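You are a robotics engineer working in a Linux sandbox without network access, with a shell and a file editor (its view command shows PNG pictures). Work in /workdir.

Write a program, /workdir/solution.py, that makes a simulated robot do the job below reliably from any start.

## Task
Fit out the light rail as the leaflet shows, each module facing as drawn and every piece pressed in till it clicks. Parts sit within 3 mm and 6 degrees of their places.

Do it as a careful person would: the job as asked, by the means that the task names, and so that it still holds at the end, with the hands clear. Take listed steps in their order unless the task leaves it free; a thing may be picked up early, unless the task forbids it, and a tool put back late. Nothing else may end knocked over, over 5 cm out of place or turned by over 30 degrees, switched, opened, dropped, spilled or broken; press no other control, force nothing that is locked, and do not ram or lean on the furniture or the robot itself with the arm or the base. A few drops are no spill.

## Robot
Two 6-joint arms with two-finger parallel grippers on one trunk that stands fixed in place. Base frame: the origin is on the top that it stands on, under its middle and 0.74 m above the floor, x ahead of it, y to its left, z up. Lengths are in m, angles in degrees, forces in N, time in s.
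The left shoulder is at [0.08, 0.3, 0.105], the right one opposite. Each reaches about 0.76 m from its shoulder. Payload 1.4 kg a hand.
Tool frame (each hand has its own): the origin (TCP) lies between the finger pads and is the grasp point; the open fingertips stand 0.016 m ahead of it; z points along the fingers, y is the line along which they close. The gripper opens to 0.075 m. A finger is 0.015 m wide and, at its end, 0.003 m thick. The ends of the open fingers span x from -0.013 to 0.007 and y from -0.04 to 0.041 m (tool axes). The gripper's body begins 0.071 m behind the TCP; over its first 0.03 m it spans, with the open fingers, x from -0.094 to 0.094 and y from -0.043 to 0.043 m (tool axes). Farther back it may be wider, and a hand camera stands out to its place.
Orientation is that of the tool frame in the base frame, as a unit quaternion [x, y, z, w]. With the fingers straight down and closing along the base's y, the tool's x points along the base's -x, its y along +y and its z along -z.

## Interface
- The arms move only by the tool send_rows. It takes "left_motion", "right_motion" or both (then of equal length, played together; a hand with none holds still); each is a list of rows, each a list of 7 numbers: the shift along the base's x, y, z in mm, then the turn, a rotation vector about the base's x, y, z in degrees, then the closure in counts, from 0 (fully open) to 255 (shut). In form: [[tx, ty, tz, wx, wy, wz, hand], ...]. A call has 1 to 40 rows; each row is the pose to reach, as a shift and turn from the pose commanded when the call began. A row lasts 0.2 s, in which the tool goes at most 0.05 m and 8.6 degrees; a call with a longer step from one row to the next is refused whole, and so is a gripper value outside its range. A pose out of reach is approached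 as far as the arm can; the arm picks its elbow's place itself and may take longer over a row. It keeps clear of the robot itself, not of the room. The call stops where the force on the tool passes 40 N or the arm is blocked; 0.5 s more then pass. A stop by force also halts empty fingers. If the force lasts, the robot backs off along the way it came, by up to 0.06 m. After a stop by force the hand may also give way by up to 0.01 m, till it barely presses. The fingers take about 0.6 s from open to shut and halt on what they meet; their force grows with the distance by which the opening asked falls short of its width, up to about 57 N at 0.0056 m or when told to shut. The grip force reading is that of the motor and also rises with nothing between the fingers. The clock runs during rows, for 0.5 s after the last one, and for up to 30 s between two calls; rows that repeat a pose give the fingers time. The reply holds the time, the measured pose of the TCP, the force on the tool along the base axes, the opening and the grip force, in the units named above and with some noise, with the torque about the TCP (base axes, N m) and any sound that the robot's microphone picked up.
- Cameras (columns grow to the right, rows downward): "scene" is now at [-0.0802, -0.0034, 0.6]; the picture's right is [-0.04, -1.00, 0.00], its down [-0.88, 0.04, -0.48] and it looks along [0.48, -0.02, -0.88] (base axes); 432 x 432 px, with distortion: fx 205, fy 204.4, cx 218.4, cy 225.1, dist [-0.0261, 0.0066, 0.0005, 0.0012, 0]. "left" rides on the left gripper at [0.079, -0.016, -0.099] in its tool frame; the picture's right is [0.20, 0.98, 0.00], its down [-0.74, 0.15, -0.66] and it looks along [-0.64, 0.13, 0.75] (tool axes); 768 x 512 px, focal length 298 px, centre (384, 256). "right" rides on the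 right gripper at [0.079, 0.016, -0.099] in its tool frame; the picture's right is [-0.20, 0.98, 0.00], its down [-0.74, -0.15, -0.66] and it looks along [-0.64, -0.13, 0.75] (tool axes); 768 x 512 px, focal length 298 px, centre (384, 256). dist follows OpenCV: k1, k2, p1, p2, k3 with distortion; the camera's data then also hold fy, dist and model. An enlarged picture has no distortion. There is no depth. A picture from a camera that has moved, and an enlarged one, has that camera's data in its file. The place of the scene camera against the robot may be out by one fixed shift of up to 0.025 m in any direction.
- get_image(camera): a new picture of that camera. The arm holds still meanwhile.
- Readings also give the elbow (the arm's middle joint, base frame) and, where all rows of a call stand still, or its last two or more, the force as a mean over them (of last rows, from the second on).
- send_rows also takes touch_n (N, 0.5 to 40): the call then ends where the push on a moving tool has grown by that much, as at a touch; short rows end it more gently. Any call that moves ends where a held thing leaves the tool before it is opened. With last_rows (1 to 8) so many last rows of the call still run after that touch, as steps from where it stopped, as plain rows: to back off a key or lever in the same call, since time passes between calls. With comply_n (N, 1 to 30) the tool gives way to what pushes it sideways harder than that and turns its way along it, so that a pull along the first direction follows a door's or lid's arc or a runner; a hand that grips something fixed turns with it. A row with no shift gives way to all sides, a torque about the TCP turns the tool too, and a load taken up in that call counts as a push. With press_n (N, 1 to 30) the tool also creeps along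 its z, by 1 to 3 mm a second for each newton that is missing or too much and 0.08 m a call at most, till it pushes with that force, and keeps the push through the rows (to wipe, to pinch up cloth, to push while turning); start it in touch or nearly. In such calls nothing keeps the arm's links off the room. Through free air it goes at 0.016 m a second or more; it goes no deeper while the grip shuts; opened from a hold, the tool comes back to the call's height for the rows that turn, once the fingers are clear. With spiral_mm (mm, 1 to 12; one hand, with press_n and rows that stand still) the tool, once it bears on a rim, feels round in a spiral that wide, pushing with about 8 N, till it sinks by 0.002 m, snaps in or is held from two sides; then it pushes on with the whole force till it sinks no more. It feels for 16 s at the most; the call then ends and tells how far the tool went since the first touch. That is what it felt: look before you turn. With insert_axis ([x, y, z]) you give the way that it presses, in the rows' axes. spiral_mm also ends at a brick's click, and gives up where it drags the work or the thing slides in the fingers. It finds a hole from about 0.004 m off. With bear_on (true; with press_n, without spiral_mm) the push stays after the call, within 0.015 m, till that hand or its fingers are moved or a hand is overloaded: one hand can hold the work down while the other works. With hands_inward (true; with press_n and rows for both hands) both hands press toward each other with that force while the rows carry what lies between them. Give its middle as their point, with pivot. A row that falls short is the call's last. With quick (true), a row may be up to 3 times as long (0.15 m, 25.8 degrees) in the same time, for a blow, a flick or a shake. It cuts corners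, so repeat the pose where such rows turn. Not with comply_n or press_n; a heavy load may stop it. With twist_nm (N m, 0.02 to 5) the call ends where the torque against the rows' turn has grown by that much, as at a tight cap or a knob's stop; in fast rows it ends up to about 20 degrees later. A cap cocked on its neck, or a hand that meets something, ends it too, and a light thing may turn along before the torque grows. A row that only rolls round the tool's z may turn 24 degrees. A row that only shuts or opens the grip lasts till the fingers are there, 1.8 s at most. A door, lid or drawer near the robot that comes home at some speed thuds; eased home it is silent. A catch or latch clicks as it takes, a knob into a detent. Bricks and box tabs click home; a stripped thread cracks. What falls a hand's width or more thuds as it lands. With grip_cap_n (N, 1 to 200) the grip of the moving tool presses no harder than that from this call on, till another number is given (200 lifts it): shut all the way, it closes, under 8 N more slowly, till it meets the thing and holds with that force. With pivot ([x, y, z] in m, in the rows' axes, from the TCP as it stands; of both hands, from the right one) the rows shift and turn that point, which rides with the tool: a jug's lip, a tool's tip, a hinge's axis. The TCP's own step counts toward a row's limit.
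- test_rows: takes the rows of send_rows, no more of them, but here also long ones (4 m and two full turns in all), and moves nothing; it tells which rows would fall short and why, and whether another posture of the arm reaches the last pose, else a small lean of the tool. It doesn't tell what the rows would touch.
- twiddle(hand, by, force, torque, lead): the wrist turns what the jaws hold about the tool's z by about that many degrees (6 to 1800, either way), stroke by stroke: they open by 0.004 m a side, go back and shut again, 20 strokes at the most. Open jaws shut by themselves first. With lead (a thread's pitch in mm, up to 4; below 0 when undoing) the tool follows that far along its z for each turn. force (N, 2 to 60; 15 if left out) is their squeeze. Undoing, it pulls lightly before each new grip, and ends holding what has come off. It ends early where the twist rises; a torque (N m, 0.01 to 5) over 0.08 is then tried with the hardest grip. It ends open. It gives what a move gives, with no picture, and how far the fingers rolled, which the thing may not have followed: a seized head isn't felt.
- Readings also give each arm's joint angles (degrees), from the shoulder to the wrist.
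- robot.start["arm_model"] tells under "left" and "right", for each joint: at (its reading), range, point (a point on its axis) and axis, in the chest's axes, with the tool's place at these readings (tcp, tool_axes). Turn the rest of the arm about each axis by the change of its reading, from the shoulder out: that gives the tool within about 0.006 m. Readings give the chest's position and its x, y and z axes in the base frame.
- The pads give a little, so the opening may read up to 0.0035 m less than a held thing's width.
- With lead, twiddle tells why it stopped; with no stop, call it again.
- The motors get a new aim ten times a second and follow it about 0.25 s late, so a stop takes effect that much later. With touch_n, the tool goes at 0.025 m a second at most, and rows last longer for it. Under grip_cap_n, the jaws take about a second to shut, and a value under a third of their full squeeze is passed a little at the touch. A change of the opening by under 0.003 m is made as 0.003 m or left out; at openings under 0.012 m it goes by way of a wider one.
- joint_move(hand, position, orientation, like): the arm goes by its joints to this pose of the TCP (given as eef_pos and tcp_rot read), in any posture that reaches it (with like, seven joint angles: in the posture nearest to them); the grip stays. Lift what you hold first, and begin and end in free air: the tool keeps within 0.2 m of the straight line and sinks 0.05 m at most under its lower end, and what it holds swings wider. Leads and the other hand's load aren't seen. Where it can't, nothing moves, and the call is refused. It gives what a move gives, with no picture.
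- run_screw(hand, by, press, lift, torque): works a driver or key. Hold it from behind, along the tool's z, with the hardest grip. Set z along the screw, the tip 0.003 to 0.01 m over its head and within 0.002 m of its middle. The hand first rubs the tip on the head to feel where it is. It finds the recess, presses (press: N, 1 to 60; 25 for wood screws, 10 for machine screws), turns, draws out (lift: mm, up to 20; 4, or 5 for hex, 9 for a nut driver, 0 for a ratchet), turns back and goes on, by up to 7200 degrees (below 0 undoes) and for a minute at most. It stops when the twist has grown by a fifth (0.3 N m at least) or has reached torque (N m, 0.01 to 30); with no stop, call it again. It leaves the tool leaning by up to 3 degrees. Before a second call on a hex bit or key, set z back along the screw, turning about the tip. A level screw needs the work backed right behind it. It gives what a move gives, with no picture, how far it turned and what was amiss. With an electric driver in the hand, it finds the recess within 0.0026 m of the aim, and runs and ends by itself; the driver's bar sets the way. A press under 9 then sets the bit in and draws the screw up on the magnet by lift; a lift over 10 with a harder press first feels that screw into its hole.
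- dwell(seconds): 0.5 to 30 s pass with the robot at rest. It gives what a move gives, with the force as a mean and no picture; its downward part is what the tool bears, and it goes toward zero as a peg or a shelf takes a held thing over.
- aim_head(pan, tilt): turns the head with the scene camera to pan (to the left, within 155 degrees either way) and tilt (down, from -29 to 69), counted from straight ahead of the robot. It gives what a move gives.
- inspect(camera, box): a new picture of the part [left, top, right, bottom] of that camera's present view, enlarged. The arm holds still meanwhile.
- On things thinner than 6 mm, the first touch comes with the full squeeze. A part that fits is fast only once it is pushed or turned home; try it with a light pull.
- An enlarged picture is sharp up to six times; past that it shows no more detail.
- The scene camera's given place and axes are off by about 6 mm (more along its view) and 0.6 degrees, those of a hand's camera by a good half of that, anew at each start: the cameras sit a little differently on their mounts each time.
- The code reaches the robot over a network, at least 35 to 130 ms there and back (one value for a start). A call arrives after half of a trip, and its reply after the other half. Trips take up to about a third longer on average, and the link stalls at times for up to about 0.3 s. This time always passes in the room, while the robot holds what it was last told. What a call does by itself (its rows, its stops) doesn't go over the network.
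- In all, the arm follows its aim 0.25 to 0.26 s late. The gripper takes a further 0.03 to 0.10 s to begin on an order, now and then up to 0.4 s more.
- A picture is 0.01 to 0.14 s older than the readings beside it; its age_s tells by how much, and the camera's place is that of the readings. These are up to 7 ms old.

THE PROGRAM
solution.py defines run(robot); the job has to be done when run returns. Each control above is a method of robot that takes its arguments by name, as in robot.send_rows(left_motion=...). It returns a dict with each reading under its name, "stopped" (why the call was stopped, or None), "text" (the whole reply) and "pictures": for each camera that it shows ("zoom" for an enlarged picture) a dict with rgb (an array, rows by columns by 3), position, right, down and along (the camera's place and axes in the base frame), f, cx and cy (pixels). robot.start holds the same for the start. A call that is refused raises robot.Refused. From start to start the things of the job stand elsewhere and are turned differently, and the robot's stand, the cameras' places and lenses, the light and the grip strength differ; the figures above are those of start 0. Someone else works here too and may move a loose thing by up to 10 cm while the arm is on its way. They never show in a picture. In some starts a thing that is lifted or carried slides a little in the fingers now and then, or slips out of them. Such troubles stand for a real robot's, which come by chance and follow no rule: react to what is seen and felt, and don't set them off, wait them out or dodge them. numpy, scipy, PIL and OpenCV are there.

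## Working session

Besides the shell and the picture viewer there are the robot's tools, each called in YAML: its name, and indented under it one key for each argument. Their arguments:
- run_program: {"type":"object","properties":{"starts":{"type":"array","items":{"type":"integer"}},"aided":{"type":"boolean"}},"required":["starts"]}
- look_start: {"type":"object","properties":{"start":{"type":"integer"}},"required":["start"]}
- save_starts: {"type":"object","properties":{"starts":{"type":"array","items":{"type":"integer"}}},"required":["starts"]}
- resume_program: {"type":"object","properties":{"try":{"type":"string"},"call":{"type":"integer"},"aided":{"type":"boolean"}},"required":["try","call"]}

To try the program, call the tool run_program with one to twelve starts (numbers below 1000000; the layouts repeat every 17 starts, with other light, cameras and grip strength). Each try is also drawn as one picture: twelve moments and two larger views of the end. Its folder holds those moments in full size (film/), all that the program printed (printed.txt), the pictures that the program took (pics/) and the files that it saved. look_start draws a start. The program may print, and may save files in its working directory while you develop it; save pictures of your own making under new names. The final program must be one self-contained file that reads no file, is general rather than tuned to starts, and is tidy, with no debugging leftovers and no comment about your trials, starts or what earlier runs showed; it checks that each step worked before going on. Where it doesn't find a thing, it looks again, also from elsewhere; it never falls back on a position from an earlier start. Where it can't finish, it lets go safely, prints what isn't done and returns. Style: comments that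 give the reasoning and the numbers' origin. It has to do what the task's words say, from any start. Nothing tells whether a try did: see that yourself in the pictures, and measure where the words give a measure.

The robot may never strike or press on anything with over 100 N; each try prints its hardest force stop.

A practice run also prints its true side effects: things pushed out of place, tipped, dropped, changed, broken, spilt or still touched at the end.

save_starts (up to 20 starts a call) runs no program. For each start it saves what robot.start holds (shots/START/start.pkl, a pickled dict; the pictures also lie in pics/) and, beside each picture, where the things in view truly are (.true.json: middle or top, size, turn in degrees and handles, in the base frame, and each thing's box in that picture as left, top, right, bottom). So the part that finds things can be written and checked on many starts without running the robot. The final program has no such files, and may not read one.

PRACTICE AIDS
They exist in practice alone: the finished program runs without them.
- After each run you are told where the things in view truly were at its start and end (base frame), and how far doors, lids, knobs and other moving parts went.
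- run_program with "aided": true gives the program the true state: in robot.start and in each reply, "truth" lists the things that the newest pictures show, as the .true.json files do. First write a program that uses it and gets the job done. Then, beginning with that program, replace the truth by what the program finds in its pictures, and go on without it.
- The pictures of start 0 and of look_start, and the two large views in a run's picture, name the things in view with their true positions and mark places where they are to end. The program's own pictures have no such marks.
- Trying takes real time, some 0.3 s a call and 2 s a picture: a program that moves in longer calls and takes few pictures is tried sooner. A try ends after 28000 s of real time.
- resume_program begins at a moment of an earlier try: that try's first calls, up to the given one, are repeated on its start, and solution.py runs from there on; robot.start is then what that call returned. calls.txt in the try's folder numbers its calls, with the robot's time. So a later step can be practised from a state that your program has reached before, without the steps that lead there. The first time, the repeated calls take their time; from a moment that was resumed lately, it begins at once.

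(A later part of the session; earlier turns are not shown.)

```bash
cd /workdir && cat src/c_vision.py src/d_estimate.py
```

```text
# ------------------------------------------------------------------ seeing
# Colours are told by ratios, which brightness and a mild colour cast leave alone. Each map goes
# from 0 to 1. Upright faces mirror the blue bench, so the neutral colours allow some blue; glare
# pales the others, so they go by hue.

def blueness(r, b):
    return (b - r) / (b + r + 20)


COLOURS = {
    "bench": lambda r, g, b: (ramp(blueness(r, b), 0.25, 0.42) * ramp(g / (r + 5), 1.0, 1.3)
                              * ramp(b / (g + 5), 0.95, 1.15)),
    "copper": lambda r, g, b: (ramp(blueness(r, b), -0.18, -0.35) * ramp(g / (r + 5), 0.3, 0.42)
                               * ramp(g / (r + 5), 0.87, 0.77)),
    "white": lambda r, g, b: (ramp(np.minimum(r, b), 60, 140) * ramp(g / (r + 5), 0.75, 0.85)
                              * ramp(blueness(r, b), 0.35, 0.2)),
    "warm": lambda r, g, b: ramp(blueness(r, b), 0.05, -0.15),
    "dark": lambda r, g, b: ramp(np.maximum(r, g), 115, 80) * ramp(abs(blueness(r, b)), 0.42, 0.25),
    "drab": lambda r, g, b: ramp(np.maximum(r, g), 200, 160) * ramp(abs(blueness(r, b)), 0.42, 0.25),
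    "grey": lambda r, g, b: ramp(abs(blueness(r, b)), 0.35, 0.2) * ramp(g, 30, 60) * ramp(g, 225, 185),
    "red": lambda r, g, b: (ramp((r - np.maximum(g, b)) / (r + 30), 0.14, 0.28)
                            * ramp((g - b) / (abs(r - b) + 5), 0.34, 0.26)),
    "green": lambda r, g, b: ramp((g - np.maximum(r, b)) / (g + 30), 0.045, 0.15),
    "yellow": lambda r, g, b: ramp(blueness(r, b), -0.2, -0.38) * ramp(g / (r + 5), 0.62, 0.72),
    "purple": lambda r, g, b: (ramp((r - g) / (r + 30), 0.0, 0.1)
                               * ramp((b - g) / (b + 30), 0.04, 0.17)),
    "pale": lambda r, g, b: np.minimum(r, b) / 200,
    "light": lambda r, g, b: np.minimum(g / 150, 1),
}


def sample(image, uv, outside=np.nan):
    """The image at the pixels uv. OpenCV wants them as a table with short rows."""
    n = uv.size // 2
    table = np.zeros((n // 256 + 1, 256, 2), np.float32)
    table.reshape(-1, 2)[:n] = uv.reshape(-1, 2)
    out = cv2.remap(image, table, None, cv2.INTER_LINEAR, borderMode=cv2.BORDER_CONSTANT,
                    borderValue=(outside,) * 3)
    return out.reshape(-1, *image.shape[2:])[:n].reshape(uv.shape[:-1] + image.shape[2:])


class Picture:
    """An undistorted picture, the pose T of its camera, where the robot hides the view and where
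    the rail is."""

    def __init__(self, data):
        self.rgb = data["rgb"].astype(np.float32)
        self.f, self.centre = data["f"], np.array([data["cx"], data["cy"]]) - 0.5
        axes = Rotation.from_matrix(np.c_[data["right"], data["down"], data["along"]])
        self.T = pose(axes.as_matrix(), data["position"])
        self.hidden, self.rail = np.zeros((2, *self.rgb.shape[:2]), np.float32)
        self.maps = {}

    @property
    def eye(self):
        return self.T[:3, 3]

    def pixels(self, P):
        C = (P - self.eye) @ self.T[:3, :3]
        return np.clip(self.centre + self.f * C[..., :2] / np.maximum(C[..., 2:], 1e-3), -9e3, 9e3)

    def hide_hull(self, P, margin):
        hull = cv2.convexHull(self.pixels(P).astype(np.int32))
        cv2.fillConvexPoly(self.hidden, hull, 1)
        cv2.polylines(self.hidden, [hull], True, 1, max(1, round(2 * margin * self.f)))

    def fill_box(self, mask, T, half):
        """Marks the pixels of a box, or of as much of it as lies in front of the camera."""
        P = apply(T, half * np.mgrid[-1:1:5j, -1:1:5j, -1:1:5j].reshape(3, -1).T)
        P = P[unit(P - self.eye) @ self.T[:3, 2] > 0.15]
        if len(P):
            cv2.fillConvexPoly(mask, cv2.convexHull(self.pixels(P).astype(np.int32)), 1)

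    def hide_balls(self, some, margin):
        for ball in some:
            way = ball[:3] - self.eye
            if unit(way) @ self.T[:3, 2] > 0.45:
                a = unit(np.cross(way, self.T[:3, 0]))
                rim = turn(2, np.arange(0, 360, 30))[:, :2, 0] @ [a, np.cross(unit(way), a)]
                self.hide_hull(ball[:3] + rim * (ball[3] + margin), 0)

    def hide_hand(self, tool, opening):
        # The margin covers the 3 mm by which the camera may sit off its given place.
        for s in (-1, 1):
            rings = [[(x, s * (opening / 2 + y), z) for x in (low, high) for y in (0, thick)]
                     for z, low, high, thick in FINGER]
            for a, b in zip(rings, rings[1:]):
                self.hide_hull(apply(tool, a + b), 0.015)
        self.hide_hull(apply(tool, PALM), 0.015)

    def map(self, colour, blur=0):
        """How much each pixel is of this colour; not a number where the robot hides it."""
        if (colour, blur) not in self.maps:
            m = COLOURS[colour](*cv2.split(cv2.GaussianBlur(self.rgb, (0, 0), 0.7)))
            m = cv2.GaussianBlur(m, (0, 0), blur) if blur else m
            self.maps[colour, blur] = np.where(self.hidden > 0, np.nan, m).astype(np.float32)
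        return self.maps[colour, blur]

    def read(self, colour, P, blur=0):
        return sample(self.map(colour, blur), self.pixels(P))


def behind(P, eye, boxes):
    """Which of the points P some box hides from the eye. A box doesn't hide its own surface."""
    hit = np.zeros(len(P), bool)
    for T, half in boxes:
        start, way = apply(inv(T), eye), (P - eye) @ T[:3, :3] + 1e-12
        a, b = (-half - start) / way, (half - start) / way
        enter, leave = np.minimum(a, b).max(1), np.maximum(a, b).min(1)
        hit |= ((leave - enter) * norm(way) > 0.0015) & (enter < 1 - 0.002 / norm(way)) & (leave > 0)
    return hit


def visible_edges(thing, T, picture, blockers):
    edges = thing.edges(apply(inv(T), picture.eye)).table()
    P = apply(T, edges["at"])
    keep = ~behind(P, picture.eye, blockers + thing.screens(T))
    if thing.colour in ("white", "grey"):           # such an outline is lost against the white rail
        keep &= ~edges["outline"] | (sample(picture.rail, picture.pixels(P), 0) == 0)
    return {name: column[keep] for name, column in edges.items()}


def likeness(picture, edges, poses, blur=0, on_bench=True):
    """For each pose, the sum over the edges of how well their two sides match, and how many of the
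    edges are in view. A loose thing's outline should have the bench outside it."""
    total, count = np.zeros(len(poses)), np.zeros(len(poses))
    for colour in set(edges["colour"]):
        for outline in (False, True):
            k = (edges["colour"] == colour) & (edges["outline"] == outline)
            if k.any():
                at, out, depth = edges["at"][k], edges["out"][k], edges["depth"][k, None]
                inner = picture.read(colour, apply(poses, at - out * depth), blur)
                beyond = apply(poses, at + out * np.maximum(depth, 0.0025 * outline))
                if outline and on_bench:
                    match = inner * picture.read("bench", beyond, blur)
                else:
                    match = inner - picture.read(colour, beyond, blur)
                total += np.nansum(match, 1)
                count += np.isfinite(match).sum(1)
    return total, count


def evolve(score, T, cover, basin):
    """The best pose near T, given its covariance. A match shows only within its basin, so poses are
    first strewn densely enough to hit it, and the best of them bred. Then a cloud narrows in."""
    draw, firmness = np.random.default_rng(0), np.linalg.inv(cover)

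    def ranked(x, progress):
        return x[np.argsort((x @ firmness * x).sum(1) - score(T @ nudge(x), progress))]

    def cloud(cover, n):
        return draw.normal(size=(n, 6)) @ np.linalg.cholesky(cover).T

    mean, narrow = np.zeros(6), np.linalg.inv(firmness + np.linalg.inv(basin))
    cells = np.sqrt(np.linalg.det(cover) / np.linalg.det(narrow))
    if cells > 8:
        x = cloud(cover, int(np.clip(30 * cells, 400, 8000)))
        for width in (0.8, 0.6, 0.4):
            x = np.repeat(ranked(x, 0)[:40], 12, 0) + width * cloud(narrow, 480)
        mean = ranked(x, 0)[0]
    for progress in (0, 0.2, 0.4, 0.6, 0.8):
        best = ranked(np.vstack([mean, mean + cloud(narrow, 200)]), progress)[:20]
        mean, narrow = best.mean(0), 1.2 * np.cov(best.T) + 0.1 * narrow
    return T @ nudge(mean)


def search(picture, thing, T, cover, blockers, frame=None, on_bench=True):
    """Coarse fit by colours. The covariance is that of the given frame, else of T."""
    frame = T if frame is None else frame
    edges, rest = visible_edges(thing, T, picture, blockers), inv(frame) @ T
    if not len(edges["at"]):
        return T
    size = np.median(norm(apply(rest, edges["at"])))
    widest = min(cover[:3, :3].max() ** 0.5 / 2, 0.002) * picture.f / norm(frame[:3, 3] - picture.eye)

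    def score(frames, progress):
        blur = round(widest * (1 - progress) ** 2)
        return np.concatenate([likeness(picture, edges, some @ rest, blur, on_bench)[0]
                               for some in np.array_split(frames, 1 + len(frames) // 1000)])

    return evolve(score, frame, cover, variance(3, np.degrees(0.003 / size))) @ rest


def find_edges(picture, edges, T, reach):
    """Looks across each expected edge, up to reach pixels, for the sharpest step out of its colour.
    Gives the steps' pixels, the directions looked along, which were in view and which found."""
    P = apply(T, edges["at"])
    uv = picture.pixels(P)
    along, out = (picture.pixels(P + 1e-4 * edges[k] @ T[:3, :3].T) - uv for k in ("along", "out"))
    across = unit(along[:, ::-1] * [1, -1])
    across *= np.sign((across * out).sum(1))[:, None]
    offsets = np.arange(-reach - 2, reach + 2.1, 0.5)
    strip = uv[:, None] + across[:, None] * offsets[:, None]
    colour = np.zeros(strip.shape[:2])
    for name in set(edges["colour"]):
        k = edges["colour"] == name
        colour[k] = sample(picture.map(name), strip[k])
    rgb = sample(picture.rgb, strip, 0)
    step = norm(rgb[:, :-4] - rgb[:, 4:])
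    before, here, after = step[:, 1:-3], step[:, 2:-2], step[:, 3:-1]
    leaves = np.clip(np.nan_to_num(colour[:, :-8] - colour[:, 8:]), 0, 0.6)
    gain = here * leaves * (here >= before) * (here >= after)
    k = np.arange(len(P)), gain.argmax(1)
    peak = 0.25 * (before[k] - after[k]) / (before[k] - 2 * here[k] + after[k] - 1e-6)
    in_view = np.isfinite(colour).all(1) & ((P - picture.eye) @ picture.T[:3, 2] > 0.03)
    found = in_view & (gain[k] > 2.5)
    return uv + across * (offsets[k[1] + 4] + peak * found)[:, None], across, in_view, found


class Fit:
    """A thing's pose T, fitted to its edges in some pictures, starting from a pose with this
    covariance in the given frame. share is the part of the edges in view that agree with the result,
    count their number, and cover the covariance that remains."""

    def __init__(self, pictures, thing, T, cover, blockers, frame=None, reaches=(6, 4, 2.5, 1.5)):
        frame = T if frame is None else frame
        rest, x = inv(frame) @ T, np.zeros(6)
        for reach in reaches:
            now = frame @ nudge(x) @ rest
            views = []
            for picture in pictures:
                # An enlarged picture is searched over more of its pixels, though a smaller angle.
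                wide = reach * np.sqrt(max(picture.f / pictures[0].f, 1))
                edges = visible_edges(thing, now, picture, blockers)
                uv, across, in_view, found = find_edges(picture, edges, now, wide)
                views.append((picture, apply(rest, edges["at"][found]), uv[found], across[found],
                              edges["weight"][found], wide, in_view.sum()))
            for _ in range(4):
                F = frame @ nudge(x)
                H = np.linalg.inv(cover)
                g, self.count = -H @ x, 0
                for picture, at, uv, across, weight, wide, _ in views:
                    P = apply(F, at)
                    miss = ((uv - picture.pixels(P)) * across).sum(1)
                    C = apply(inv(picture.T), P)
                    pull = np.c_[across, -(across * C[:, :2]).sum(1) / C[:, 2]] * picture.f / C[:, 2:]
                    pull = pull @ picture.T[:3, :3].T @ F[:3, :3]
                    J = np.c_[pull, np.cross(at, pull)]
                    w = weight ** 2 / (1 + (3 * miss / wide) ** 2)
                    H, g = H + J.T @ (J * w[:, None]), g + J.T @ (w * miss)
                    self.count += int((abs(miss) < 0.6 * wide).sum())
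                x = x + np.linalg.solve(H, g)
        self.T = frame @ nudge(x) @ rest
        self.share = self.count / max(sum(view[-1] for view in views), 1)
        self.cover = np.linalg.inv(H)



def ribbed(picture, T, blockers):
    """Whether a cap at T has its ribs on the face that is its top there; None if that doesn't show.
    The three ribs are 5 mm apart, and their flanks show as thin lines when seen from the side."""
    P = apply(T, np.stack(np.broadcast_arrays(np.arange(-90, 91)[:, None] * 1e-4,
                                              np.linspace(-0.011, 0.011, 88), CAP[2]), -1))
    x, _, z = unit(apply(inv(T), picture.eye) - CAP * Z)
    probes = P[::30, ::29].reshape(-1, 3)
    if abs(x) < 0.2 or z < 0.35 or behind(probes, picture.eye, blockers).any() or np.isnan(picture.read("drab", probes)).any():
        return None
    strips = sample(picture.rgb, picture.pixels(P)).reshape(len(P), 4, -1).mean(-1)
    lines = abs(cv2.GaussianBlur(strips, (1, 0), 0, sigmaY=1.5) - cv2.GaussianBlur(strips, (1, 0), 0, sigmaY=8))
    peaks = cv2.dilate(lines, np.ones((7, 1))).mean(1)
    faintest = np.min([peaks[k:k + 41] for k in (20, 70, 120)], 0).max()
    trace(1, "ribs", round(faintest, 2), round(np.median(lines), 2), round(x, 1), round(z, 1), round(norm(T[:3, 3] - picture.eye), 2))
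    # Grain alone gives lines of up to 2.5 times the median; ribs give over 10 times.
    return faintest > 5 * np.median(lines)
# ------------------------------------------------------------------ what is where
# The joint readings are off by degrees and the cameras by millimetres. One Kalman filter holds
# these errors together with the places of the things; every sighting of a thing that lies flat on
# the bench improves both.

class Estimate:
    def __init__(self):
        self.x, self.cover = np.zeros(0), np.zeros((0, 0))

    def add(self, sigma):
        """Takes in new unknowns, first guessed to be zero, and gives their indices."""
        self.x = np.r_[self.x, np.zeros(len(sigma))]
        self.cover = block_diag(self.cover, np.diag(np.square(sigma)))
        return np.arange(len(self.x) - len(sigma), len(self.x))

    def loosen(self, index, sigma):
        """Allows that these unknowns have changed by so much."""
        self.cover = self.cover.copy()
        self.cover[index, index] += np.square(sigma)

    @staticmethod
    def slope(model, index, x):
        """The pose that the model gives for x, and how it changes with x."""
        T, J = model(x), np.zeros((6, len(x)))
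        J[:, index] = gap(T, np.array([model(x + 1e-5 * e) for e in np.eye(len(x))[index]])).T / 1e-5
        return T, J

    def doubt(self, model, index):
        J = self.slope(model, index, self.x)[1]
        return J @ self.cover @ J.T

    def update(self, model, index, seen, cover):
        """Takes in a measured pose, unless it is over seven standard deviations off."""
        x = self.x
        for _ in range(3):
            T, J = self.slope(model, index, x)
            miss = gap(T, seen) + J @ (x - self.x)
            S = J @ self.cover @ J.T + cover
            gain = self.cover @ J.T @ np.linalg.inv(S)
            x = self.x + gain @ miss
        if miss @ np.linalg.solve(S, miss) > 7 ** 2:
            return False
        self.x, self.cover = x, self.cover - gain @ S @ gain.T
        return True


class Spot:
    """Where a thing lies: a first pose, and unknown corrections to it along the base's axes.
    Height and tilt are unknown only for a thing that isn't flat on the bench."""

    def __init__(self, estimate, T, mm=50, degrees=15, level=True):
        self.estimate, self.first, self.level = estimate, T, level
        self.free = [0, 1, 5] if level else list(range(6))
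        self.index = estimate.add(spread(mm, degrees)[self.free])

    def model(self, x):
        change = np.zeros(6)
        change[self.free] = x[self.index]
        return pose(nudge(change)[:3, :3] @ self.first[:3, :3], self.first[:3, 3] + change[:3])

    @property
    def T(self):
        return self.model(self.estimate.x)

    def shifts(self):
        """How much a loose thing may have been nudged, by degrees of surprise."""
        return [(self.index, spread(mm, degrees)[self.free]) for mm, degrees in ((0.1, 0.1), (6, 8))]


class Hold:
    """Where a part is in a hand. The flat pads centre and square it; between them it may lie
    anyhow, and slide."""

    def __init__(self, arm, in_tool):
        self.arm, self.estimate = arm, arm.estimate
        across = np.argmax(abs(in_tool[1, :3]))
        way = in_tool[:3, across] * np.sign(in_tool[1, across])
        square = nudge(np.r_[0, 0, 0, np.cross(way, Y)])[:3, :3]
        self.middle, self.turned = in_tool[:3, 3] * [1, 0, 1], square @ in_tool[:3, :3]
        self.own = self.estimate.add(spread([3, 0.25, 3], [0.4, 3, 0.4]))
        self.index = np.r_[self.own, arm.errors]

    def in_tool(self, x=None):
        x = self.estimate.x if x is None else x
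        return pose(t=self.middle) @ nudge(x[self.own]) @ pose(self.turned)

    def model(self, x):
        return self.arm.model()(x) @ self.in_tool(x)

    @property
    def T(self):
        return self.model(self.estimate.x)

    def shifts(self):
        return [(self.own, spread([mm, 0.02, mm], [0.1, degrees, 0.1]))
                for mm, degrees in ((0.15, 0.3), (3, 6), (7, 20))]


def sight(estimate, picture, thing, blockers, changes, frame=np.eye(4), guess=None, cover=None, least=30):
    """Fits a thing near where it is expected, and tells the filter. While the fit is poor, it allows
    for ever greater changes, given as unknowns and their spread. The frame, given in the thing's own,
    is about the middle of what is seen of it. Tells whether the thing was there."""
    def model(x):
        return inv(picture.model(x)) @ thing.spot.model(x) @ frame

    picture.T, T = picture.model(estimate.x), thing.spot.T if guess is None else guess
    if likeness(picture, visible_edges(thing, T, picture, blockers), T[None])[1][0] < least:
        return False
    index = np.unique(np.r_[picture.index, thing.spot.index])
    best, needed = None, 0.6
    for change in changes:
        trial = copy.copy(estimate)
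        trial.loosen(*change)
        doubt = 2 * trial.doubt(model, index) + variance(0.7, 0.3) if cover is None else cover
        found = search(picture, thing, T, doubt, blockers, T @ frame, isinstance(thing.spot, Spot))
        fit = Fit([picture], thing, found, 9 * np.diag(np.diag(doubt)), blockers, found @ frame)
        if fit.share > needed and fit.count >= least and trial.update(
                model, index, inv(picture.T) @ fit.T @ frame, fit.cover + variance(0.1, 0.05)):
            best, needed = trial, fit.share + 0.08
        trace(2 if fit.share > 0.8 and best is trial else 1, "sight", thing.name, best is trial, round(fit.share, 2), fit.count, "moved", gap(thing.spot.T @ frame, fit.T @ frame), "sig", np.sqrt(np.diag(doubt)))
        if needed > 0.88:
            break
    if best:
        estimate.x, estimate.cover = best.x, best.cover
        picture.T = picture.model(estimate.x)
    return best is not None
```

```bash
cd /workdir && cat src/e_arm.py src/f_head.py src/h_room.py
```

```text
# ------------------------------------------------------------------ driving an arm
# A joint is a spring with friction: it stays behind its command by a dead band, and beyond that
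# presses in proportion to the distance. Both figures are measured from commands and readings.

PLAY = np.array([0.25, 0.65, 0.52, 0.40, 0.30, 0.40])      # degrees, half the dead band
STIFFNESS = np.array([80, 80, 80, 10, 10, 10])             # N m per radian
BACKLASH = np.array([0.08, 0.03, 0.03, 0.05, 0.08, 0.06])  # degrees, from one look to the next
PARKED = np.array([50.0, -8, 68, 85, 0, 0])                # the hand is then above the leaflet's top


def lead(way):
    """How far commands have to be ahead for the joints to move this way."""
    return PLAY * np.clip(way / 0.03, -1, 1)


class Setback(Exception):
    """A step didn't go as planned."""


class Link:
    """The robot's controls, and the newest of its readings."""

    def __init__(self, robot):
        self.robot, self.readings = robot, dict(robot.start)

    def call(self, control, **arguments):
        try:
            reply = getattr(self.robot, control)(**arguments)
        except self.robot.Refused as refusal:
            raise Setback(f"{control} was refused: {refusal}") from None
        self.readings.update(reply)
        return reply


class Arm:
    """Poses and joint angles here are the true ones as far as they are known. The robot's own
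    readings and commands differ from them by the errors of the joints and of the foot."""

    def __init__(self, link, estimate, side):
        self.link, self.estimate, self.side = link, estimate, side
        self.lens = link.readings["pictures"][side]
        self.mount = inv(self.read_pose) @ Picture(self.lens).T
        # The wrist's readings are the worst. A turn of the foot is the same as an error of the
        # swing. The figures for the camera's mount are the stated ones.
        self.joint_errors = estimate.add([0.8, 1.0, 1.2, 2.5, 2.5, 3.0])
        self.foot_errors = estimate.add(spread([5, 5, 2], [0.5, 0.5, 0.01]))
        self.mount_errors = estimate.add(spread([2, 2, 3.5], 0.3))
        self.errors = np.r_[self.joint_errors, self.foot_errors]
        self.aim, self.asked = self.read_pose, FULL_OPENING      # as last commanded
        self.last_looked, self.parked = self.q, PARKED * [SIDE[side], 1, 1, 1, 1, 1]
        self.clicked = False

    def reading(self, name):
        return self.link.readings[f"{self.side}_{name}"]

    @property
    def read_pose(self):
        return pose(Rotation.from_quat(self.reading("tcp_rot")).as_matrix(), self.reading("eef_pos"))

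    @property
    def opening(self):
        return self.reading("gripper_width")

    def angles(self, given):
        """The joint angles for a tool pose as the robot gives or takes it."""
        return inverse(FEET[self.side], given, True) + self.estimate.x[self.joint_errors]

    def given(self, q):
        """The reverse of that, within the robot's limits."""
        return forward(FEET[self.side], np.clip(q - self.estimate.x[self.joint_errors], LOWEST - 1, HIGHEST + 1))

    @property
    def q(self):
        return self.angles(self.read_pose)

    @property
    def sent(self):
        return self.angles(self.aim)

    @property
    def foot(self):
        return FEET[self.side] @ nudge(self.estimate.x[self.foot_errors])

    @property
    def tool(self):
        return forward(self.foot, self.q)

    def model(self):
        """The tool's pose at the present reading, as a function of the filter's unknowns."""
        read = inverse(FEET[self.side], self.read_pose, True)
        return lambda x: forward(FEET[self.side] @ nudge(x[self.foot_errors]), read + x[self.joint_errors])

    def balls(self, q, opening):
        frames = arm_frames(self.foot, q)
        shapes = [*LINK_BALLS, np.vstack(hand_balls(self.side, opening)), FOOT_BALLS]
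        return np.vstack([placed(T, some) for T, some in zip([*frames[:3], frames[-1], self.foot], shapes)])

    def look(self, box=None):
        if box is None:
            data = self.link.call("get_image", camera=self.side)["pictures"][self.side]
        else:
            data = self.link.call("inspect", camera=self.side, box=box)["pictures"]["zoom"]
        # The joints' errors change: by the gears' backlash with any move, and by about 0.2 degrees
        # with the posture over a long one.
        travel = abs(self.q - self.last_looked).max()
        self.estimate.loosen(self.joint_errors, BACKLASH + 0.2 * np.sqrt(min(travel / 40, 1)))
        self.last_looked, tool = self.q, self.model()
        picture = Picture(data)
        picture.camera, picture.index = self, np.r_[self.errors, self.mount_errors]
        picture.model = lambda x: tool(x) @ self.mount @ nudge(x[self.mount_errors])
        picture.T = picture.model(self.estimate.x)
        picture.hide_hand(self.tool, self.opening)
        return picture

    def sight_fingers(self):
        """Learns from the fingers in its picture how the camera sits. Tells whether they showed."""
        picture = Picture(self.link.call("get_image", camera=self.side)["pictures"][self.side])
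        picture.T, fingers, cover = self.mount, Fingers(self.opening), variance(3, 0.3)
        fit = Fit([picture], fingers, search(picture, fingers, np.eye(4), cover, [], on_bench=False), 4 * cover, [])
        trace(1, "fingers", round(fit.share, 2), gap(np.eye(4), fit.T))
        return fit.share > 0.8 and self.estimate.update(
            lambda x: inv(self.mount @ nudge(x[self.mount_errors])), self.mount_errors,
            inv(self.mount) @ fit.T, fit.cover + variance(0.4, 0.1))

    def look_at(self, point, radius):
        """An enlarged picture round a point, from where the hand is."""
        seen = apply(inv(self.tool @ self.mount), point)
        size = np.array(self.lens["rgb"].shape[1::-1])
        half = size * np.clip(self.lens["f"] * radius / seen[2] / size[1], 1 / 12, 1 / 2)
        middle = np.clip(size / 2 + self.lens["f"] * seen[:2] / seen[2], half, size - half)
        return self.look(np.r_[middle - half, middle + half].round().astype(int).tolist())

    def send(self, path):
        """Commands these joint angles, one row each."""
        if not np.isfinite(path).all():
            raise Setback("a pose is out of reach")
        poses = self.given(np.array(path))
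        closure = round(255 * (1 - self.asked / FULL_OPENING))
        while len(poses):
            turns = Rotation.from_matrix(poses[:40, :3, :3] @ self.aim[:3, :3].T).as_rotvec(degrees=True)
            n = np.argmax(np.r_[norm(turns) > 130, True])       # rotation vectors wrap at 180
            rows = [[*map(float, 1000 * (T[:3, 3] - self.aim[:3, 3])), *map(float, w), closure]
                    for T, w in zip(poses[:n], turns)]
            reply = self.link.call("send_rows", **{self.side + "_motion": rows})
            self.clicked |= "snap" in reply["text"] or "click" in reply["text"]
            trace(1 if "heard" in reply["text"] else 9, [l for l in reply["text"].split("\n") if "heard" in l])
            self.aim, poses = poses[n - 1], poses[n:]
            if reply["stopped"]:
                self.link.call("dwell", seconds=0.5)       # it comes to rest about where it is commanded
                self.aim = self.read_pose
                raise Setback(f"the {self.side} arm stopped: {reply['stopped']}")

    def learn(self, q):
        """Commands are relative, so a miss in free air (from sag, or from a stop that has shifted
        the command) is made up for by taking the last command to lie that way, too. Friction
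        causes misses as well, so only a part is taken, of 5 mm and 0.8 degrees at the most."""
        miss = gap(forward(self.foot, q), self.tool)
        trace(2, "learn", miss, list((self.q - q).round(2)))
        excess = max(1, norm(miss[:3]) / 0.005, np.degrees(norm(miss[3:])) / 0.8)
        self.aim = self.aim @ nudge(0.6 * miss / excess)

    def travel(self, corners, mm=32, degrees=6):
        """Goes on straight lines in joint space through the corners, by so much a row."""
        fine = np.vstack([np.linspace(a, b, 40) for a, b in zip([self.q, *corners], corners)])
        T = forward(self.foot, fine)
        moves = gap(T[:-1], T[1:])
        cost = np.max([norm(moves[:, :3]) * 1000 / mm, np.degrees(norm(moves[:, 3:])) / degrees,
                       abs(np.diff(fine, axis=0)).max(1) / (1.5 * degrees)], 0)
        way = np.r_[0, np.cumsum(cost + 1e-9)]
        # Half steps at both ends keep a held part from being jerked.
        marks = np.cumsum(np.r_[0.5, np.ones(int(way[-1])), 0.5])
        path = np.array([np.interp(marks * way[-1] / marks[-1], way, joint) for joint in fine.T]).T
        self.send([*path, path[-1] + 0.7 * lead(path[-1] - path[-2])])

    def glide(self, T, mm=10, learn=True):
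        """Goes straight to a tool pose, after taking up the joints' play."""
        move = gap(self.tool, T)
        n = 2 + int(max(norm(move[:3]) * 1000 / mm, np.degrees(norm(move[3:])) / 4))
        path = inverse(self.foot, self.tool @ nudge(np.linspace(0 * move, move, n)), True)
        self.send([*path, path[-1]] + lead(path[-1] - path[0]))
        if learn:
            self.learn(path[-1])

    def withdraw(self, T):
        self.glide(T, mm=14, learn=False)

    def descent(self, T):
        """The ways that the joints turn as the tool goes down from this pose."""
        q, lower = inverse(self.foot, np.array([T, shift(z=-0.01) @ T]))
        return q, np.where(lower - q > -0.01, 1.0, -1.0)

    def poise(self, T):
        """Comes to a tool pose close by with each joint's play taken up as for going down from it.
        It then goes down without a step sideways."""
        q, way = self.descent(T)
        back, ahead = q + lead(-way) - 0.25 * way, q + lead(way)
        self.send([back, back, q, ahead, ahead])
        self.learn(q)

    def bear(self, T, point, forces):
        """Commands the tool poses T so that a point, given in the tool's frame, pushes straight
        down with these forces. A lower pose alone would let the soft wrist walk sideways."""
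        rows = []
        for at, force in zip(T, forces):
            q, way = self.descent(at)
            heights = apply(forward(self.foot, [q, *(q + 0.01 * np.eye(6))]), [point])[:, 0, 2]
            torques = force * (heights[0] - heights[1:]) / np.radians(0.01)
            rows.append(q + lead(way) + np.degrees(torques / STIFFNESS))
        # Under load the links give, by about 0.01 degrees a newton, which the readings don't show.
        self.estimate.loosen(self.joint_errors, 0.01 * max(forces))
        self.send(rows)

    def relax(self):
        """Brings the command back to where the arm is, so that it presses on nothing."""
        self.send(np.linspace(self.sent, self.q, 3 + int(abs(self.q - self.sent).max() / 2))[1:])

    def grip(self, width):
        """Sets the opening; zero is the full squeeze."""
        if width != self.asked:
            self.asked = width
            self.send([self.sent] * 2)
# ------------------------------------------------------------------ the head

PAN_AXIS = np.array([-0.16, 0, 0.6])


class Head:
    def __init__(self, link, estimate):
        self.link, self.estimate = link, estimate
        self.lens = link.readings["pictures"]["scene"]
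        # The stated errors: one shift of up to 25 mm, and the camera's seat on the head.
        self.shift_errors = estimate.add([0.012] * 3)
        self.mount_errors = estimate.add(spread([3, 3, 5], 0.4))

    def look(self, pan, elevation, half_angle):
        """An enlarged picture, centred so many degrees below the horizon."""
        tilt = min(elevation, 69)
        if norm(np.subtract(self.link.readings["head pan, tilt"], (pan, tilt))) > 0.5:
            self.link.call("aim_head", pan=float(pan), tilt=float(tilt))
        f, size = self.lens["f"], len(self.lens["rgb"])
        half = min(f * np.tan(np.radians(half_angle)), size / 2 - 12)
        row = min(self.lens["cy"] + f * np.tan(np.radians(elevation - tilt)), size - half)
        box = np.array([self.lens["cx"], row] * 2) + half * np.array([-1, -1, 1, 1])
        reply = self.link.call("inspect", camera="scene", box=box.astype(int).tolist())
        picture = Picture(reply["pictures"]["zoom"])
        given = picture.T
        picture.camera, picture.index = self, np.r_[self.shift_errors, self.mount_errors]
        picture.model = lambda x: shift(*x[self.shift_errors]) @ given @ nudge(x[self.mount_errors])
        picture.T = picture.model(self.estimate.x)
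        return picture

    def look_at(self, point, radius):
        way = point - PAN_AXIS
        out = norm(way[:2]) - 0.082          # the camera sits so far ahead of the pan axis
        return self.look(np.clip(heading(way), -150, 150), np.degrees(np.arctan2(-way[2], out)),
                         max(np.degrees(np.arctan2(radius, np.hypot(out, way[2]))), 9))

    def sweep(self):
        """Pictures that cover the bench as far as the arms reach."""
        return [self.look(*tile, 27) for tile in ((-75, 53), (-25, 53), (0, 88), (25, 53), (75, 53))]
# ------------------------------------------------------------------ keeping clear

def box_distance(P, T, half):
    beyond = abs(apply(inv(T), P)) - half
    return norm(np.maximum(beyond, 0)) + np.minimum(beyond.max(-1), 0)


def ball_distance(some, others):
    P, Q = some[..., :3], np.swapaxes(others[..., :3], -1, -2)
    squares = (P ** 2).sum(-1)[..., None] - 2 * P @ Q + (Q ** 2).sum(-2)[..., None, :]
    return (np.sqrt(abs(squares)) - others[..., None, :, 3]).min(-1, initial=1)


def padded_hand(side, opening):
    """With a margin: 1.5 mm for the fingers, 4 mm for the bulk, whose place is less well known."""
    fingers, bulk = hand_balls(side, opening)
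    return np.vstack([bulk + [0, 0, 0, 0.004], fingers + [0, 0, 0, 0.0015]])


class Room:
    """All that one arm has to keep clear of while the other is parked, but for some things."""

    def __init__(self, world, arm, *but):
        self.side, self.foot, self.bench = arm.side, arm.foot, world.bench
        self.boxes = world.boxes(*but) + [(each.foot, FOOT_PLATE) for each in world.arms]
        other = world.other(arm)
        self.balls = np.vstack([TRUNK_BALLS + [0, 0, 0, 0.005],
                                other.balls(other.parked, FULL_OPENING) + [0, 0, 0, 0.015]])

    def clearance(self, q, opening, load=None, bench=True):
        """Metres to spare in each posture of a stack. A load is given as balls in the tool's frame."""
        frames, hand = arm_frames(self.foot, q), padded_hand(self.side, opening)
        hand = placed(frames[-1], hand if load is None else np.vstack([hand, load]))
        links = [placed(T, some + [0, 0, 0, 0.002]) for T, some in zip(frames, LINK_BALLS)]
        body = np.concatenate([hand, *links], 1)
        points = body[..., :3].reshape(-1, 3)
        near = points[:, 2] + (0 if bench else 1)
        for T, half in self.boxes:
            k = norm(points - T[:3, 3]) < norm(half) + 0.09
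            near[k] = np.minimum(near[k], box_distance(points[k], T, half))
        others = self.balls[(abs(self.balls[:, :3] - np.clip(self.balls[:, :3], points.min(0), points.max(0)))
                             < 0.12).all(1)]
        near = np.minimum(near.reshape(body.shape[:2]), ball_distance(body, others))
        foot = np.broadcast_to(placed(self.foot, FOOT_BALLS), (len(q), 3, 4))
        own = ball_distance(hand, np.concatenate([links[0][:, ::2], foot], 1)) - hand[..., 3]
        return np.minimum((near - body[..., 3]).min(1), own.min(1))

    def route(self, start, goal, opening, load=None):
        """Corners of a way in joint space, or None. Either end may first draw up toward the parked
        posture. The way should be short and keep 30 mm clear, since a moving arm cuts corners;
        a load should stay over the bench."""
        def drawn_up(q):
            return [q + share * [0, 1, 1, 1, 1, 0] * (PARKED - q) for share in np.array([0, 0.15, 0.3, 0.6, 1])[:, None]]

        def leg(a, b):
            q = np.linspace(a, b, 2 + int(abs(b - a).max() / 2.5))
            spare = self.clearance(q, opening, load)
            risk = 10 * ramp(spare, 0.03, 0) ** 2
            if load is not None:
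                risk += 10 * (1 - np.nan_to_num(on_grid(self.bench, forward(self.foot, q)[:, :3, 3])))
            return abs(b - a).max() * (1 + risk.mean()) if spare.min() > least else np.inf

        least = min(0.004, self.clearance(np.array([start, goal]), opening, load).min() - 0.002)
        firsts, lasts = drawn_up(start), drawn_up(goal)
        draw = np.random.default_rng(0)
        for _ in range(6):
            firsts = [(cost, q) for q in firsts if (cost := leg(start, q)) < np.inf][:8]
            lasts = [(cost, q) for q in lasts if (cost := leg(q, goal)) < np.inf][:8]
            ways = [(a + b + leg(p, q), [p, q, goal]) for a, p in firsts for b, q in lasts]
            cost, corners = min(ways, key=lambda way: way[0], default=(np.inf, None))
            if cost < np.inf:
                return corners
            # Round the trunk or the leaflet, other corners are needed.
            firsts, lasts = (np.clip(drawn_up(q)[1] + [25, 15, 15, 20, 15, 25] * draw.normal(size=(30, 6)),
                                     LOWEST + 5, HIGHEST - 5) for q in (start, goal))
        return None
```

```bash
cd /workdir && cat src/g_find.py src/i_plan.py
```

```text
# ------------------------------------------------------------------ finding things anywhere

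CELL = 0.005
GRID = np.stack(np.broadcast_arrays(np.arange(-0.35, 0.95, CELL)[:, None],
                                    np.arange(-0.95, 0.95, CELL), 0.0), -1)
REACH = np.min([norm(GRID - foot[:3, 3]) for foot in FEET.values()], 0)     # from the nearer arm's foot


def from_above(pictures, colour, height):
    """A colour's map, laid on a level plane; not a number where no picture shows that plane."""
    maps = np.array([picture.read(colour, GRID + height * Z) for picture in pictures])
    seen = np.isfinite(maps).sum(0)
    return (np.nansum(maps, 0) / np.where(seen, seen, np.nan)).astype(np.float32)


def on_grid(grid_map, P):
    return sample(grid_map, (P[..., 1::-1] - GRID[0, 0, 1::-1]) / CELL)


def smoothed(grid_map, size):
    return cv2.blur(np.nan_to_num(grid_map), (round(size / CELL),) * 2)


def bench_map(pictures):
    """1 on the bench top, which is convex. The thin blue legs of other benches are left out."""
    blue = (smoothed(from_above(pictures, "bench", 0), 0.06) > 0.85).astype(np.uint8)
    _, labels, stats, _ = cv2.connectedComponentsWithStats(cv2.dilate(blue, np.ones((33, 33))))
    top = cv2.dilate(blue * (labels == 1 + np.argmax(stats[1:, cv2.CC_STAT_AREA])), np.ones((9, 9)))
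    return cv2.fillConvexPoly(np.zeros(blue.shape, np.float32), cv2.convexHull(cv2.findNonZero(top)), 1)


def guess_leaflet(pictures):
    """The pose at which the board and its foot cover the most paper and the least bench and floor."""
    draw = np.random.default_rng(0)
    views = []
    for picture in pictures:
        uv = draw.uniform(1, len(picture.rgb) - 2, (2500, 2))
        rays = np.c_[(uv - picture.centre) / picture.f, np.ones(len(uv))] @ picture.T[:3, :3].T
        r, g, b = sample(picture.rgb, uv).T
        views.append((picture.eye, rays, sample(picture.map("bench"), uv), b / (r + 5),
                      (np.minimum(r, g) > 80) & (g > 0.8 * r)))
    # The floor is a yellower white than the paper, and there is more of it.
    floor = np.nanmedian(np.concatenate([tint[bright & (bench < 0.1)] for _, _, bench, tint, bright in views]))
    worths = [np.nan_to_num(bright * (1 - bench) * (2 * ramp(tint / floor, 1.08, 1.2) - 1) - bench)
              for _, _, bench, tint, bright in views]
    sheets = (Leaflet.board @ pose(turn(0, 90)), norm(Leaflet.up) / 2), (np.eye(4), -BOARD_FOOT[1])

    def score(poses, _=None, step=1):
        total = 0
        for (eye, rays, *_), worth in zip(views, worths):
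            k = np.flatnonzero(abs(worth) > 0.3)[::step]
            hit = False
            for sheet, half in sheets:
                T = inv(poses @ sheet).astype(np.float32)
                start, way = apply(T, eye[None].astype(np.float32)), T[:, :3, :3] @ rays[k].T.astype(np.float32)
                far = -start[..., 2] / (way[:, 2] + 1e-9)
                hit = hit | ((far > 0) & (abs(start[..., 0] + far * way[:, 0]) < BOARD_HALF)
                             & (abs(start[..., 1] + far * way[:, 1]) < half))
            total += step * (hit @ worth[k])
        return total

    spots = GRID[::9, ::9].reshape(-1, 3)
    spots = spots[on_grid(smoothed(from_above(pictures, "bench", 0), 0.5), spots) > 0.05]
    tried = []
    for yaw in range(0, 360, 15):
        poses = flat(spots[:, 0], spots[:, 1], yaw)
        scores = score(poses, step=6)
        tried.append((scores.max(), poses[np.argmax(scores)]))
    tried.sort(key=lambda entry: -entry[0])
    found = np.array([evolve(lambda poses, _: score(poses, step=2) / 4, T, variance([25, 25, 6], [0.01, 0.01, 7]), variance(60, 25))
                      for _, T in tried[:8]])
    scores = score(found)
    trace(2, "leaflet", floor, [(round(s), round(heading(T[:3, 0]))) for s, T in zip(scores, found)])
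    return found[np.argmax(scores)] if scores.max() > 40 else None


def guess_rail(pictures, rail, blockers):
    """First a strip of copper and white with bench on both sides, then the pattern along it."""
    copper, white, bench = (from_above(pictures, c, FLOOR) for c in ("copper", "white", "bench"))
    copper, white = smoothed(copper, 0.02), smoothed(white, 0.02)
    strip = np.sqrt(np.minimum(copper, 0.25) * white) * ramp(smoothed(bench, 0.12), 0.1, 0.3)
    seeds = GRID.reshape(-1, 3)[np.argsort(-strip.ravel())[:240:4]]
    poses = flat(seeds[:, :1], seeds[:, 1:2], np.arange(0, 180, 2)).reshape(-1, 1, 4, 4)
    poses = (poses @ pose(t=np.outer(np.arange(-0.18, 0.19, 0.03), X))).reshape(-1, 4, 4)
    middle = apply(poses, line(-0.19 * X, 0.19 * X, 16))
    score = np.nansum(on_grid(strip, middle) - 0.3 * on_grid(bench, middle), 1)
    T = poses[np.argmax(score)]
    views = [(picture, visible_edges(rail, T, picture, blockers)) for picture in pictures]
    views = [view for view in views if likeness(*view, T[None])[1][0] > 20]

    def match(poses, progress):
        blur = round(1.2 * (1 - progress))
        return sum(likeness(*view, poses, blur)[0] for view in views)

    # The camera's unknown height shows as a shift of the rail along the line of sight.
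    ray = T[:3, 3] - pictures[0].eye
    found = [evolve(match, T @ shift(x) @ pose(t=T[:3, :3].T @ ray / ray[2] * z),
                    variance([15, 4, 2], [0.2, 0.2, 1.2]), variance(3, 1))
             for x in (-0.04, 0, 0.04) for z in (-0.02, 0, 0.02)] if views else []
    if not found:
        return None
    found = np.array(found)
    trace(2, "rail", score.max(), match(found, 1))
    return found[np.argmax(match(found, 1))]


def blobs(pictures, part, known):
    """Middles of patches of the part's colour and size that have bench all around them, the
    likeliest first, each with the picture that shows it. Known things count neither way."""
    ring = (abs(norm(np.mgrid[-13:14, -13:14].T) * CELL - 0.056) < 0.008).astype(np.float32)
    found = []
    for picture in pictures:
        covered = np.zeros_like(picture.hidden)
        for T, half in known:
            picture.fill_box(covered, T, half + 0.003)
        uv = picture.pixels(GRID + 0.015 * Z)
        colour, bench = (sample(np.where(covered, np.nan, picture.map(c)), uv) for c in (part.colour, "bench"))
        around, seen = (cv2.filter2D(np.nan_to_num(m), -1, ring / ring.sum()) for m in (bench, 1 + 0 * bench))
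        score = smoothed(colour, 0.025 if part.is_cap else 0.045) * ramp(around / (seen + 0.08), 0.45, 0.85)
        peaks = (score == cv2.dilate(score, np.ones((7, 7)))) & (score > 0.1) & (REACH < 0.8)
        found += [(value, point + 0.015 * Z, picture) for value, point in zip(score[peaks], GRID[peaks])]
    kept = []
    for value, point, picture in sorted(found, key=lambda entry: -entry[0]):
        if all(norm(point - other) > 0.03 for other, *_ in kept):
            kept.append((point, picture, value))
    return kept


def match_part(picture, part, faces, middle, blockers, radius=0.012):
    """The best of the poses in which the part can lie near there, and how well it matches (0 to 1)."""
    steps = np.linspace(-radius, radius, 7)
    offsets = pose(t=np.stack(np.broadcast_arrays(steps[:, None], steps, 0), -1).reshape(-1, 3))
    blur = round(0.0015 * picture.f / norm(middle - picture.eye))
    tried = []
    for face in faces:
        for yaw in range(0, 180 if part.is_cap else 360, 15):
            T = part.resting(face, *middle[:2], yaw)
            edges = visible_edges(part, T, picture, blockers)
            total, count = likeness(picture, edges, offsets @ T, blur)
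            tried.append(((total / (count + 15)).max(), (offsets @ T)[np.argmax(total / (count + 15))], face))
    results = []
    for _ in range(4 + len(faces)):
        _, T, face = max(tried, key=lambda entry: entry[0])
        tried = [entry for entry in tried if norm(gap(entry[1], T)[3:]) > np.radians(35)] or tried
        cover = variance(abs(face.T @ [3, 3, 1]), abs(face.T @ [0.3, 0.3, 8]))
        fit = Fit([picture], part, search(picture, part, T, cover, blockers), cover, blockers)
        total, count = likeness(picture, visible_edges(part, fit.T, picture, blockers), fit.T[None])
        results.append((fit.share * total[0] / (count[0] + 15), part.laid_flat(fit.T)))
    trace(2, "match", part.name, [(round(float(v), 2), round(heading(T[:3, 1]))) for v, T in results])
    return max(results, key=lambda result: result[0])
# ------------------------------------------------------------------ choosing grasps
# The wrist rolls only 118 degrees each way, the hand can tilt only so far before it meets the
# bench, and each arm reaches only part of it. So a part may have to be put down and taken anew:
# to turn it, to stand it up, to fetch it nearer or to pass it to the other arm.

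PAD = 0.008           # the middle of the pads, ahead of the TCP
INSET = 0.004         # how far inside a part's edge that middle goes: the tips then clear the rail
SPARE = 0.016         # opening beyond a part's width
SEAT_SPARE = 0.008    # the same for letting go in the rail, beside which others may lie
HOVER = 0.05


class Grasps:
    """All the ways to take a part: the tool's poses in its frame, and the widths held. If the part
    is in a hand, that grasp comes last."""

    def __init__(self, part):
        poses = []
        for k in range(3 if part.is_cap else 2):          # never across a module's button
            u, v, across = np.eye(3)[[k - 2, k - 1, k]]
            for out in (a * u + b * v for a in (-1, 0, 1) for b in (-1, 0, 1) if a or b):
                for tilt in range(-50, 51, 5):
                    z = turn(k, tilt) @ unit(-out)
                    poses += [pose(np.c_[np.cross(y, z), y, z], out * (part.half - INSET) - PAD * z)
                              for y in (across, -across)]
        if isinstance(part.spot, Hold):
            poses.append(inv(part.spot.in_tool()))
        self.poses = np.array(poses)
        across, pads = abs(self.poses[:, :3, 1]).round(), apply(self.poses, [PAD * Z])[:, 0]
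        self.widths = 2 * across @ part.half
        self.openings = np.minimum(self.widths + SPARE, FULL_OPENING)
        # A corner is a poorer hold than the middle of an edge, and can't be pressed straight in.
        corner = (abs(pads) > part.half / 2).sum(1) > 1
        self.costs = 0.4 * corner + 0.2 * (1 - across[:, 1])
        self.seats = (across[:, 1] == 1) & ~corner & (pads[:, 2] > 0) & (-self.poses[:, 2, 2] > np.cos(np.radians(38)))


def hover(T, straight_up=False):
    """The pose from which a tool pose is approached: half way between above and behind it."""
    way = Z if straight_up else unit(Z - T[..., :3, 2])
    return pose(T[..., :3, :3], T[..., :3, 3] + HOVER * way)


def tightness(spare):
    return np.where(spare > 0, 1.5 * ramp(spare, 0.01, 0) ** 2, np.inf)


def bench_costs(T):
    """What speaks against these tool poses anywhere on the bench: tilt, and nearness to its top."""
    hand = placed(T, padded_hand("left", 0.05))
    spare = np.where(abs(T[:, 2, 1]) < 0.6, (hand[..., 2] - hand[..., 3]).min(-1), 0)
    return tightness(spare - 0.002) + np.arccos(np.clip(-T[:, 2, 2], -1, 1)) ** 2


def reach_costs(foot, T, least, straight_up=False):
    """What speaks against them for an arm: joints near their limits, and a nearly straight elbow,
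    with which a millimetre of reach is degrees of the joints and their play is hard to foresee."""
    q = inverse(foot, T)
    left = np.minimum(slack(q), slack(inverse(foot, hover(T, straight_up))))
    return np.where(left > least, ramp(left, 22, 0) ** 2 + 1.5 * ramp(q[..., 2], 45, 16) ** 2, np.inf)


class Move:
    """One carry: an arm takes the part by a grasp and brings it to its seat or to a pose."""

    def __init__(self, planner, column, goal, seats, cost):
        a, g = divmod(column, len(planner.grasps.poses))
        self.part, self.arm = planner.part, planner.world.arms[a]
        self.grasp, self.width = planner.grasps.poses[g], planner.grasps.widths[g]
        self.opening, self.goal, self.seats, self.cost = planner.grasps.openings[g], goal, seats, cost


class Planner:
    """Costs are tables with a row for each arm and a column for each grasp."""

    def __init__(self, world, part, *ignored):
        self.world, self.part, self.grasps = world, part, Grasps(part)
        self.rooms = [Room(world, arm, part, *ignored) for arm in world.arms]

    def checked(self, T, least, allowed=True, seated=False):
        """The costs of having the tool at the poses T, one for each grasp, with all that is near.
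        Every joint has to stay so many degrees from its limits."""
        table = np.tile(np.where(allowed, bench_costs(T), np.inf), (2, 1))
        openings = self.grasps.widths + SEAT_SPARE if seated else self.grasps.openings
        for side, tool in self.part.failures:
            off = gap(tool, T)
            table[list(SIDE).index(side)] += 1.6 * (norm(off[:, :3]) < 0.03) * ramp(norm(off[:, 3:]), 0.5, 0)
        for costs, room in zip(table, self.rooms):
            k = costs < np.inf
            costs[k] += reach_costs(room.foot, T[k], least, seated)
            for opening in set(openings):
                k = (costs < np.inf) & (openings == opening)
                if k.any():
                    low, high = T[k], hover(T[k], seated)
                    q = inverse(room.foot, np.vstack([low, low + (high - low) / 3, high]))
                    costs[k] += tightness(room.clearance(q, opening, bench=False).reshape(3, -1).min(0))
        return table

    def seat_costs(self):
        """A cap goes in either way round."""
        seat = self.world.rail.spot.T @ self.part.seat()
        self.seats = np.array([seat, seat @ pose(turn(2, 180))][:1 + self.part.is_cap])
        return np.array([self.checked(seat @ self.grasps.poses, 5, self.grasps.seats, True)
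                         for seat in self.seats])

    def set_down(self, face):
        """For each grasp, the part's pose when it is let go to lie on this face, and the cost of
        its lean. Where the hand would meet the bench, the part stands on an edge and tips over
        by half the angle at most from which it would fall the other way."""
        part, G = self.part, self.grasps.poses
        poses, costs = np.tile(part.resting(face, 0, 0, 0), (len(G), 1, 1)), np.full(len(G), np.inf)
        axis, leans = G[:, :3, 1] @ face.T, np.full(len(G), np.inf)
        tipping = np.degrees(np.arctan2(abs(np.cross(axis, Z) @ face) @ part.half, abs(face[2]) @ part.half))
        for lean in (24, -24, 16, -16, 8, -8, 0):
            R = Rotation.from_rotvec(lean * axis, degrees=True).as_matrix() @ face
            T = pose(R, np.outer(part.lowest(R), Z))
            cost = bench_costs(T @ G) + (abs(lean) / 16)
            k = (cost < costs) & (abs(axis[:, 2]) < 0.1) & (abs(lean) <= tipping / 2)
            poses[k], costs[k], leans[k] = T[k], cost[k], abs(lean) / 16
        return poses, costs, leans

    def free_spots(self):
        points = GRID[::12, ::12].reshape(-1, 3)
        points = points[on_grid(smoothed(self.world.bench, 0.14), points) > 0.95]
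        reach = on_grid(REACH.astype(np.float32), points)
        points = points[(reach > 0.17) & (reach < 0.52) & (norm(points) > 0.13)]
        for T, half in self.rooms[0].boxes:
            points = points[box_distance(points + 0.02 * Z, T, half) > 0.055]
        return points

    def take_costs(self):
        spot = self.part.spot
        if isinstance(spot, Hold):
            table = np.full((2, len(self.grasps.poses)), np.inf)
            table[self.world.arms.index(spot.arm), -1] = 0
            return table
        return self.checked(spot.T @ self.grasps.poses, 1.5) + self.grasps.costs

    def plan(self):
        """The first move of the cheapest way to the part's seat, or None."""
        take, seating = self.take_costs(), self.seat_costs()
        direct = (take + seating).reshape(len(seating), -1)
        if direct.min() > 3.5 and take.min() < np.inf and seating.min() < np.inf:
            move = self.by_way_of_bench(take, seating.min(0))
            if move and move.cost < direct.min():
                return move
        seat, column = np.unravel_index(np.argmin(direct), direct.shape)
        return Move(self, column, self.seats[seat], True, direct.min()) if direct.min() < np.inf else None

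    def by_way_of_bench(self, take, seating):
        """Value iteration over the free spots. They are first costed by reach alone; only those on
        the best way are checked against what is near, until that way holds up."""
        part, grasps, points = self.part, self.grasps, self.free_spots()
        if not len(points):
            return None
        up = part.spot.T[2, :3]
        faces = [face for face in (UPRIGHT, *ON_END, *ON_SIDE, OVERTURNED)
                 if face is UPRIGHT or face[2] @ up > 0.4 or (up[2] < -0.4 and face[2, 2] == 0)]
        spots = flat(points[:, :1], points[:, 1:2], np.arange(0, 360, 30)).reshape(-1, 1, 4, 4)
        stations, puts, takes = [], [], []
        for face in faces:
            leaning, costs, leans = self.set_down(face)
            stations += [(spot[0], leaning, leans) for spot in spots]
            put = np.full((len(spots), 2, len(costs)), np.inf, np.float32)
            k = np.flatnonzero(costs < np.inf)
            for a, room in enumerate(self.rooms):
                near = np.flatnonzero(norm(spots[:, 0, :3, 3] - room.foot[:3, 3]) < 0.58)
                put[near[:, None], a, k] = costs[k] + reach_costs(room.foot, spots[near] @ (leaning @ grasps.poses)[k], 7)
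            puts.append(put + 2.3)
            takes.append(put + np.where(leans == 0, grasps.costs + 0.3, np.inf))
        puts, takes, verified = np.vstack(puts), np.vstack(takes), set()
        useful = ((takes < np.inf).any(0) | (take < np.inf)).ravel()
        puts, takes = (table.reshape(len(stations), -1)[:, useful] for table in (puts, takes))
        take, columns = take.ravel()[useful], np.flatnonzero(useful)
        for _ in range(150):
            holding, lying_costs = [seating.ravel()[useful]], []
            for _ in range(4):
                lying_costs.append((takes + holding[-1]).min(1))
                holding.append((puts + lying_costs[-1][:, None]).min(0))
                if min((take + costs).min() for costs in holding[1:]) < 3 * len(holding):
                    break
            stops = 1 + np.argmin([(take + costs).min() for costs in holding[1:]])
            first = g = np.argmin(take + holding[stops])
            cost, way = take[g] + holding[stops][g], []
            if cost == np.inf:
                return None
            for n in reversed(range(stops)):
                way.append(np.argmin(puts[:, g] + lying_costs[n]))
                g = np.argmin(takes[way[-1]] + holding[n])
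            if verified.issuperset(way):
                spot, leaning, _ = stations[way[0]]
                trace(2, "way", stops, len(verified), round(cost, 1))
                return Move(self, columns[first], spot @ leaning[columns[first] % len(leaning)], False, cost)
            for s in set(way) - verified:
                spot, leaning, leans = stations[s]
                put = self.checked(spot @ leaning @ grasps.poses, 7, leans < np.inf) + leans
                puts[s] = put.ravel()[useful] + 2
                takes[s] = (put + np.where(leans == 0, grasps.costs, np.inf)).ravel()[useful]
                verified.add(s)
        return None
```

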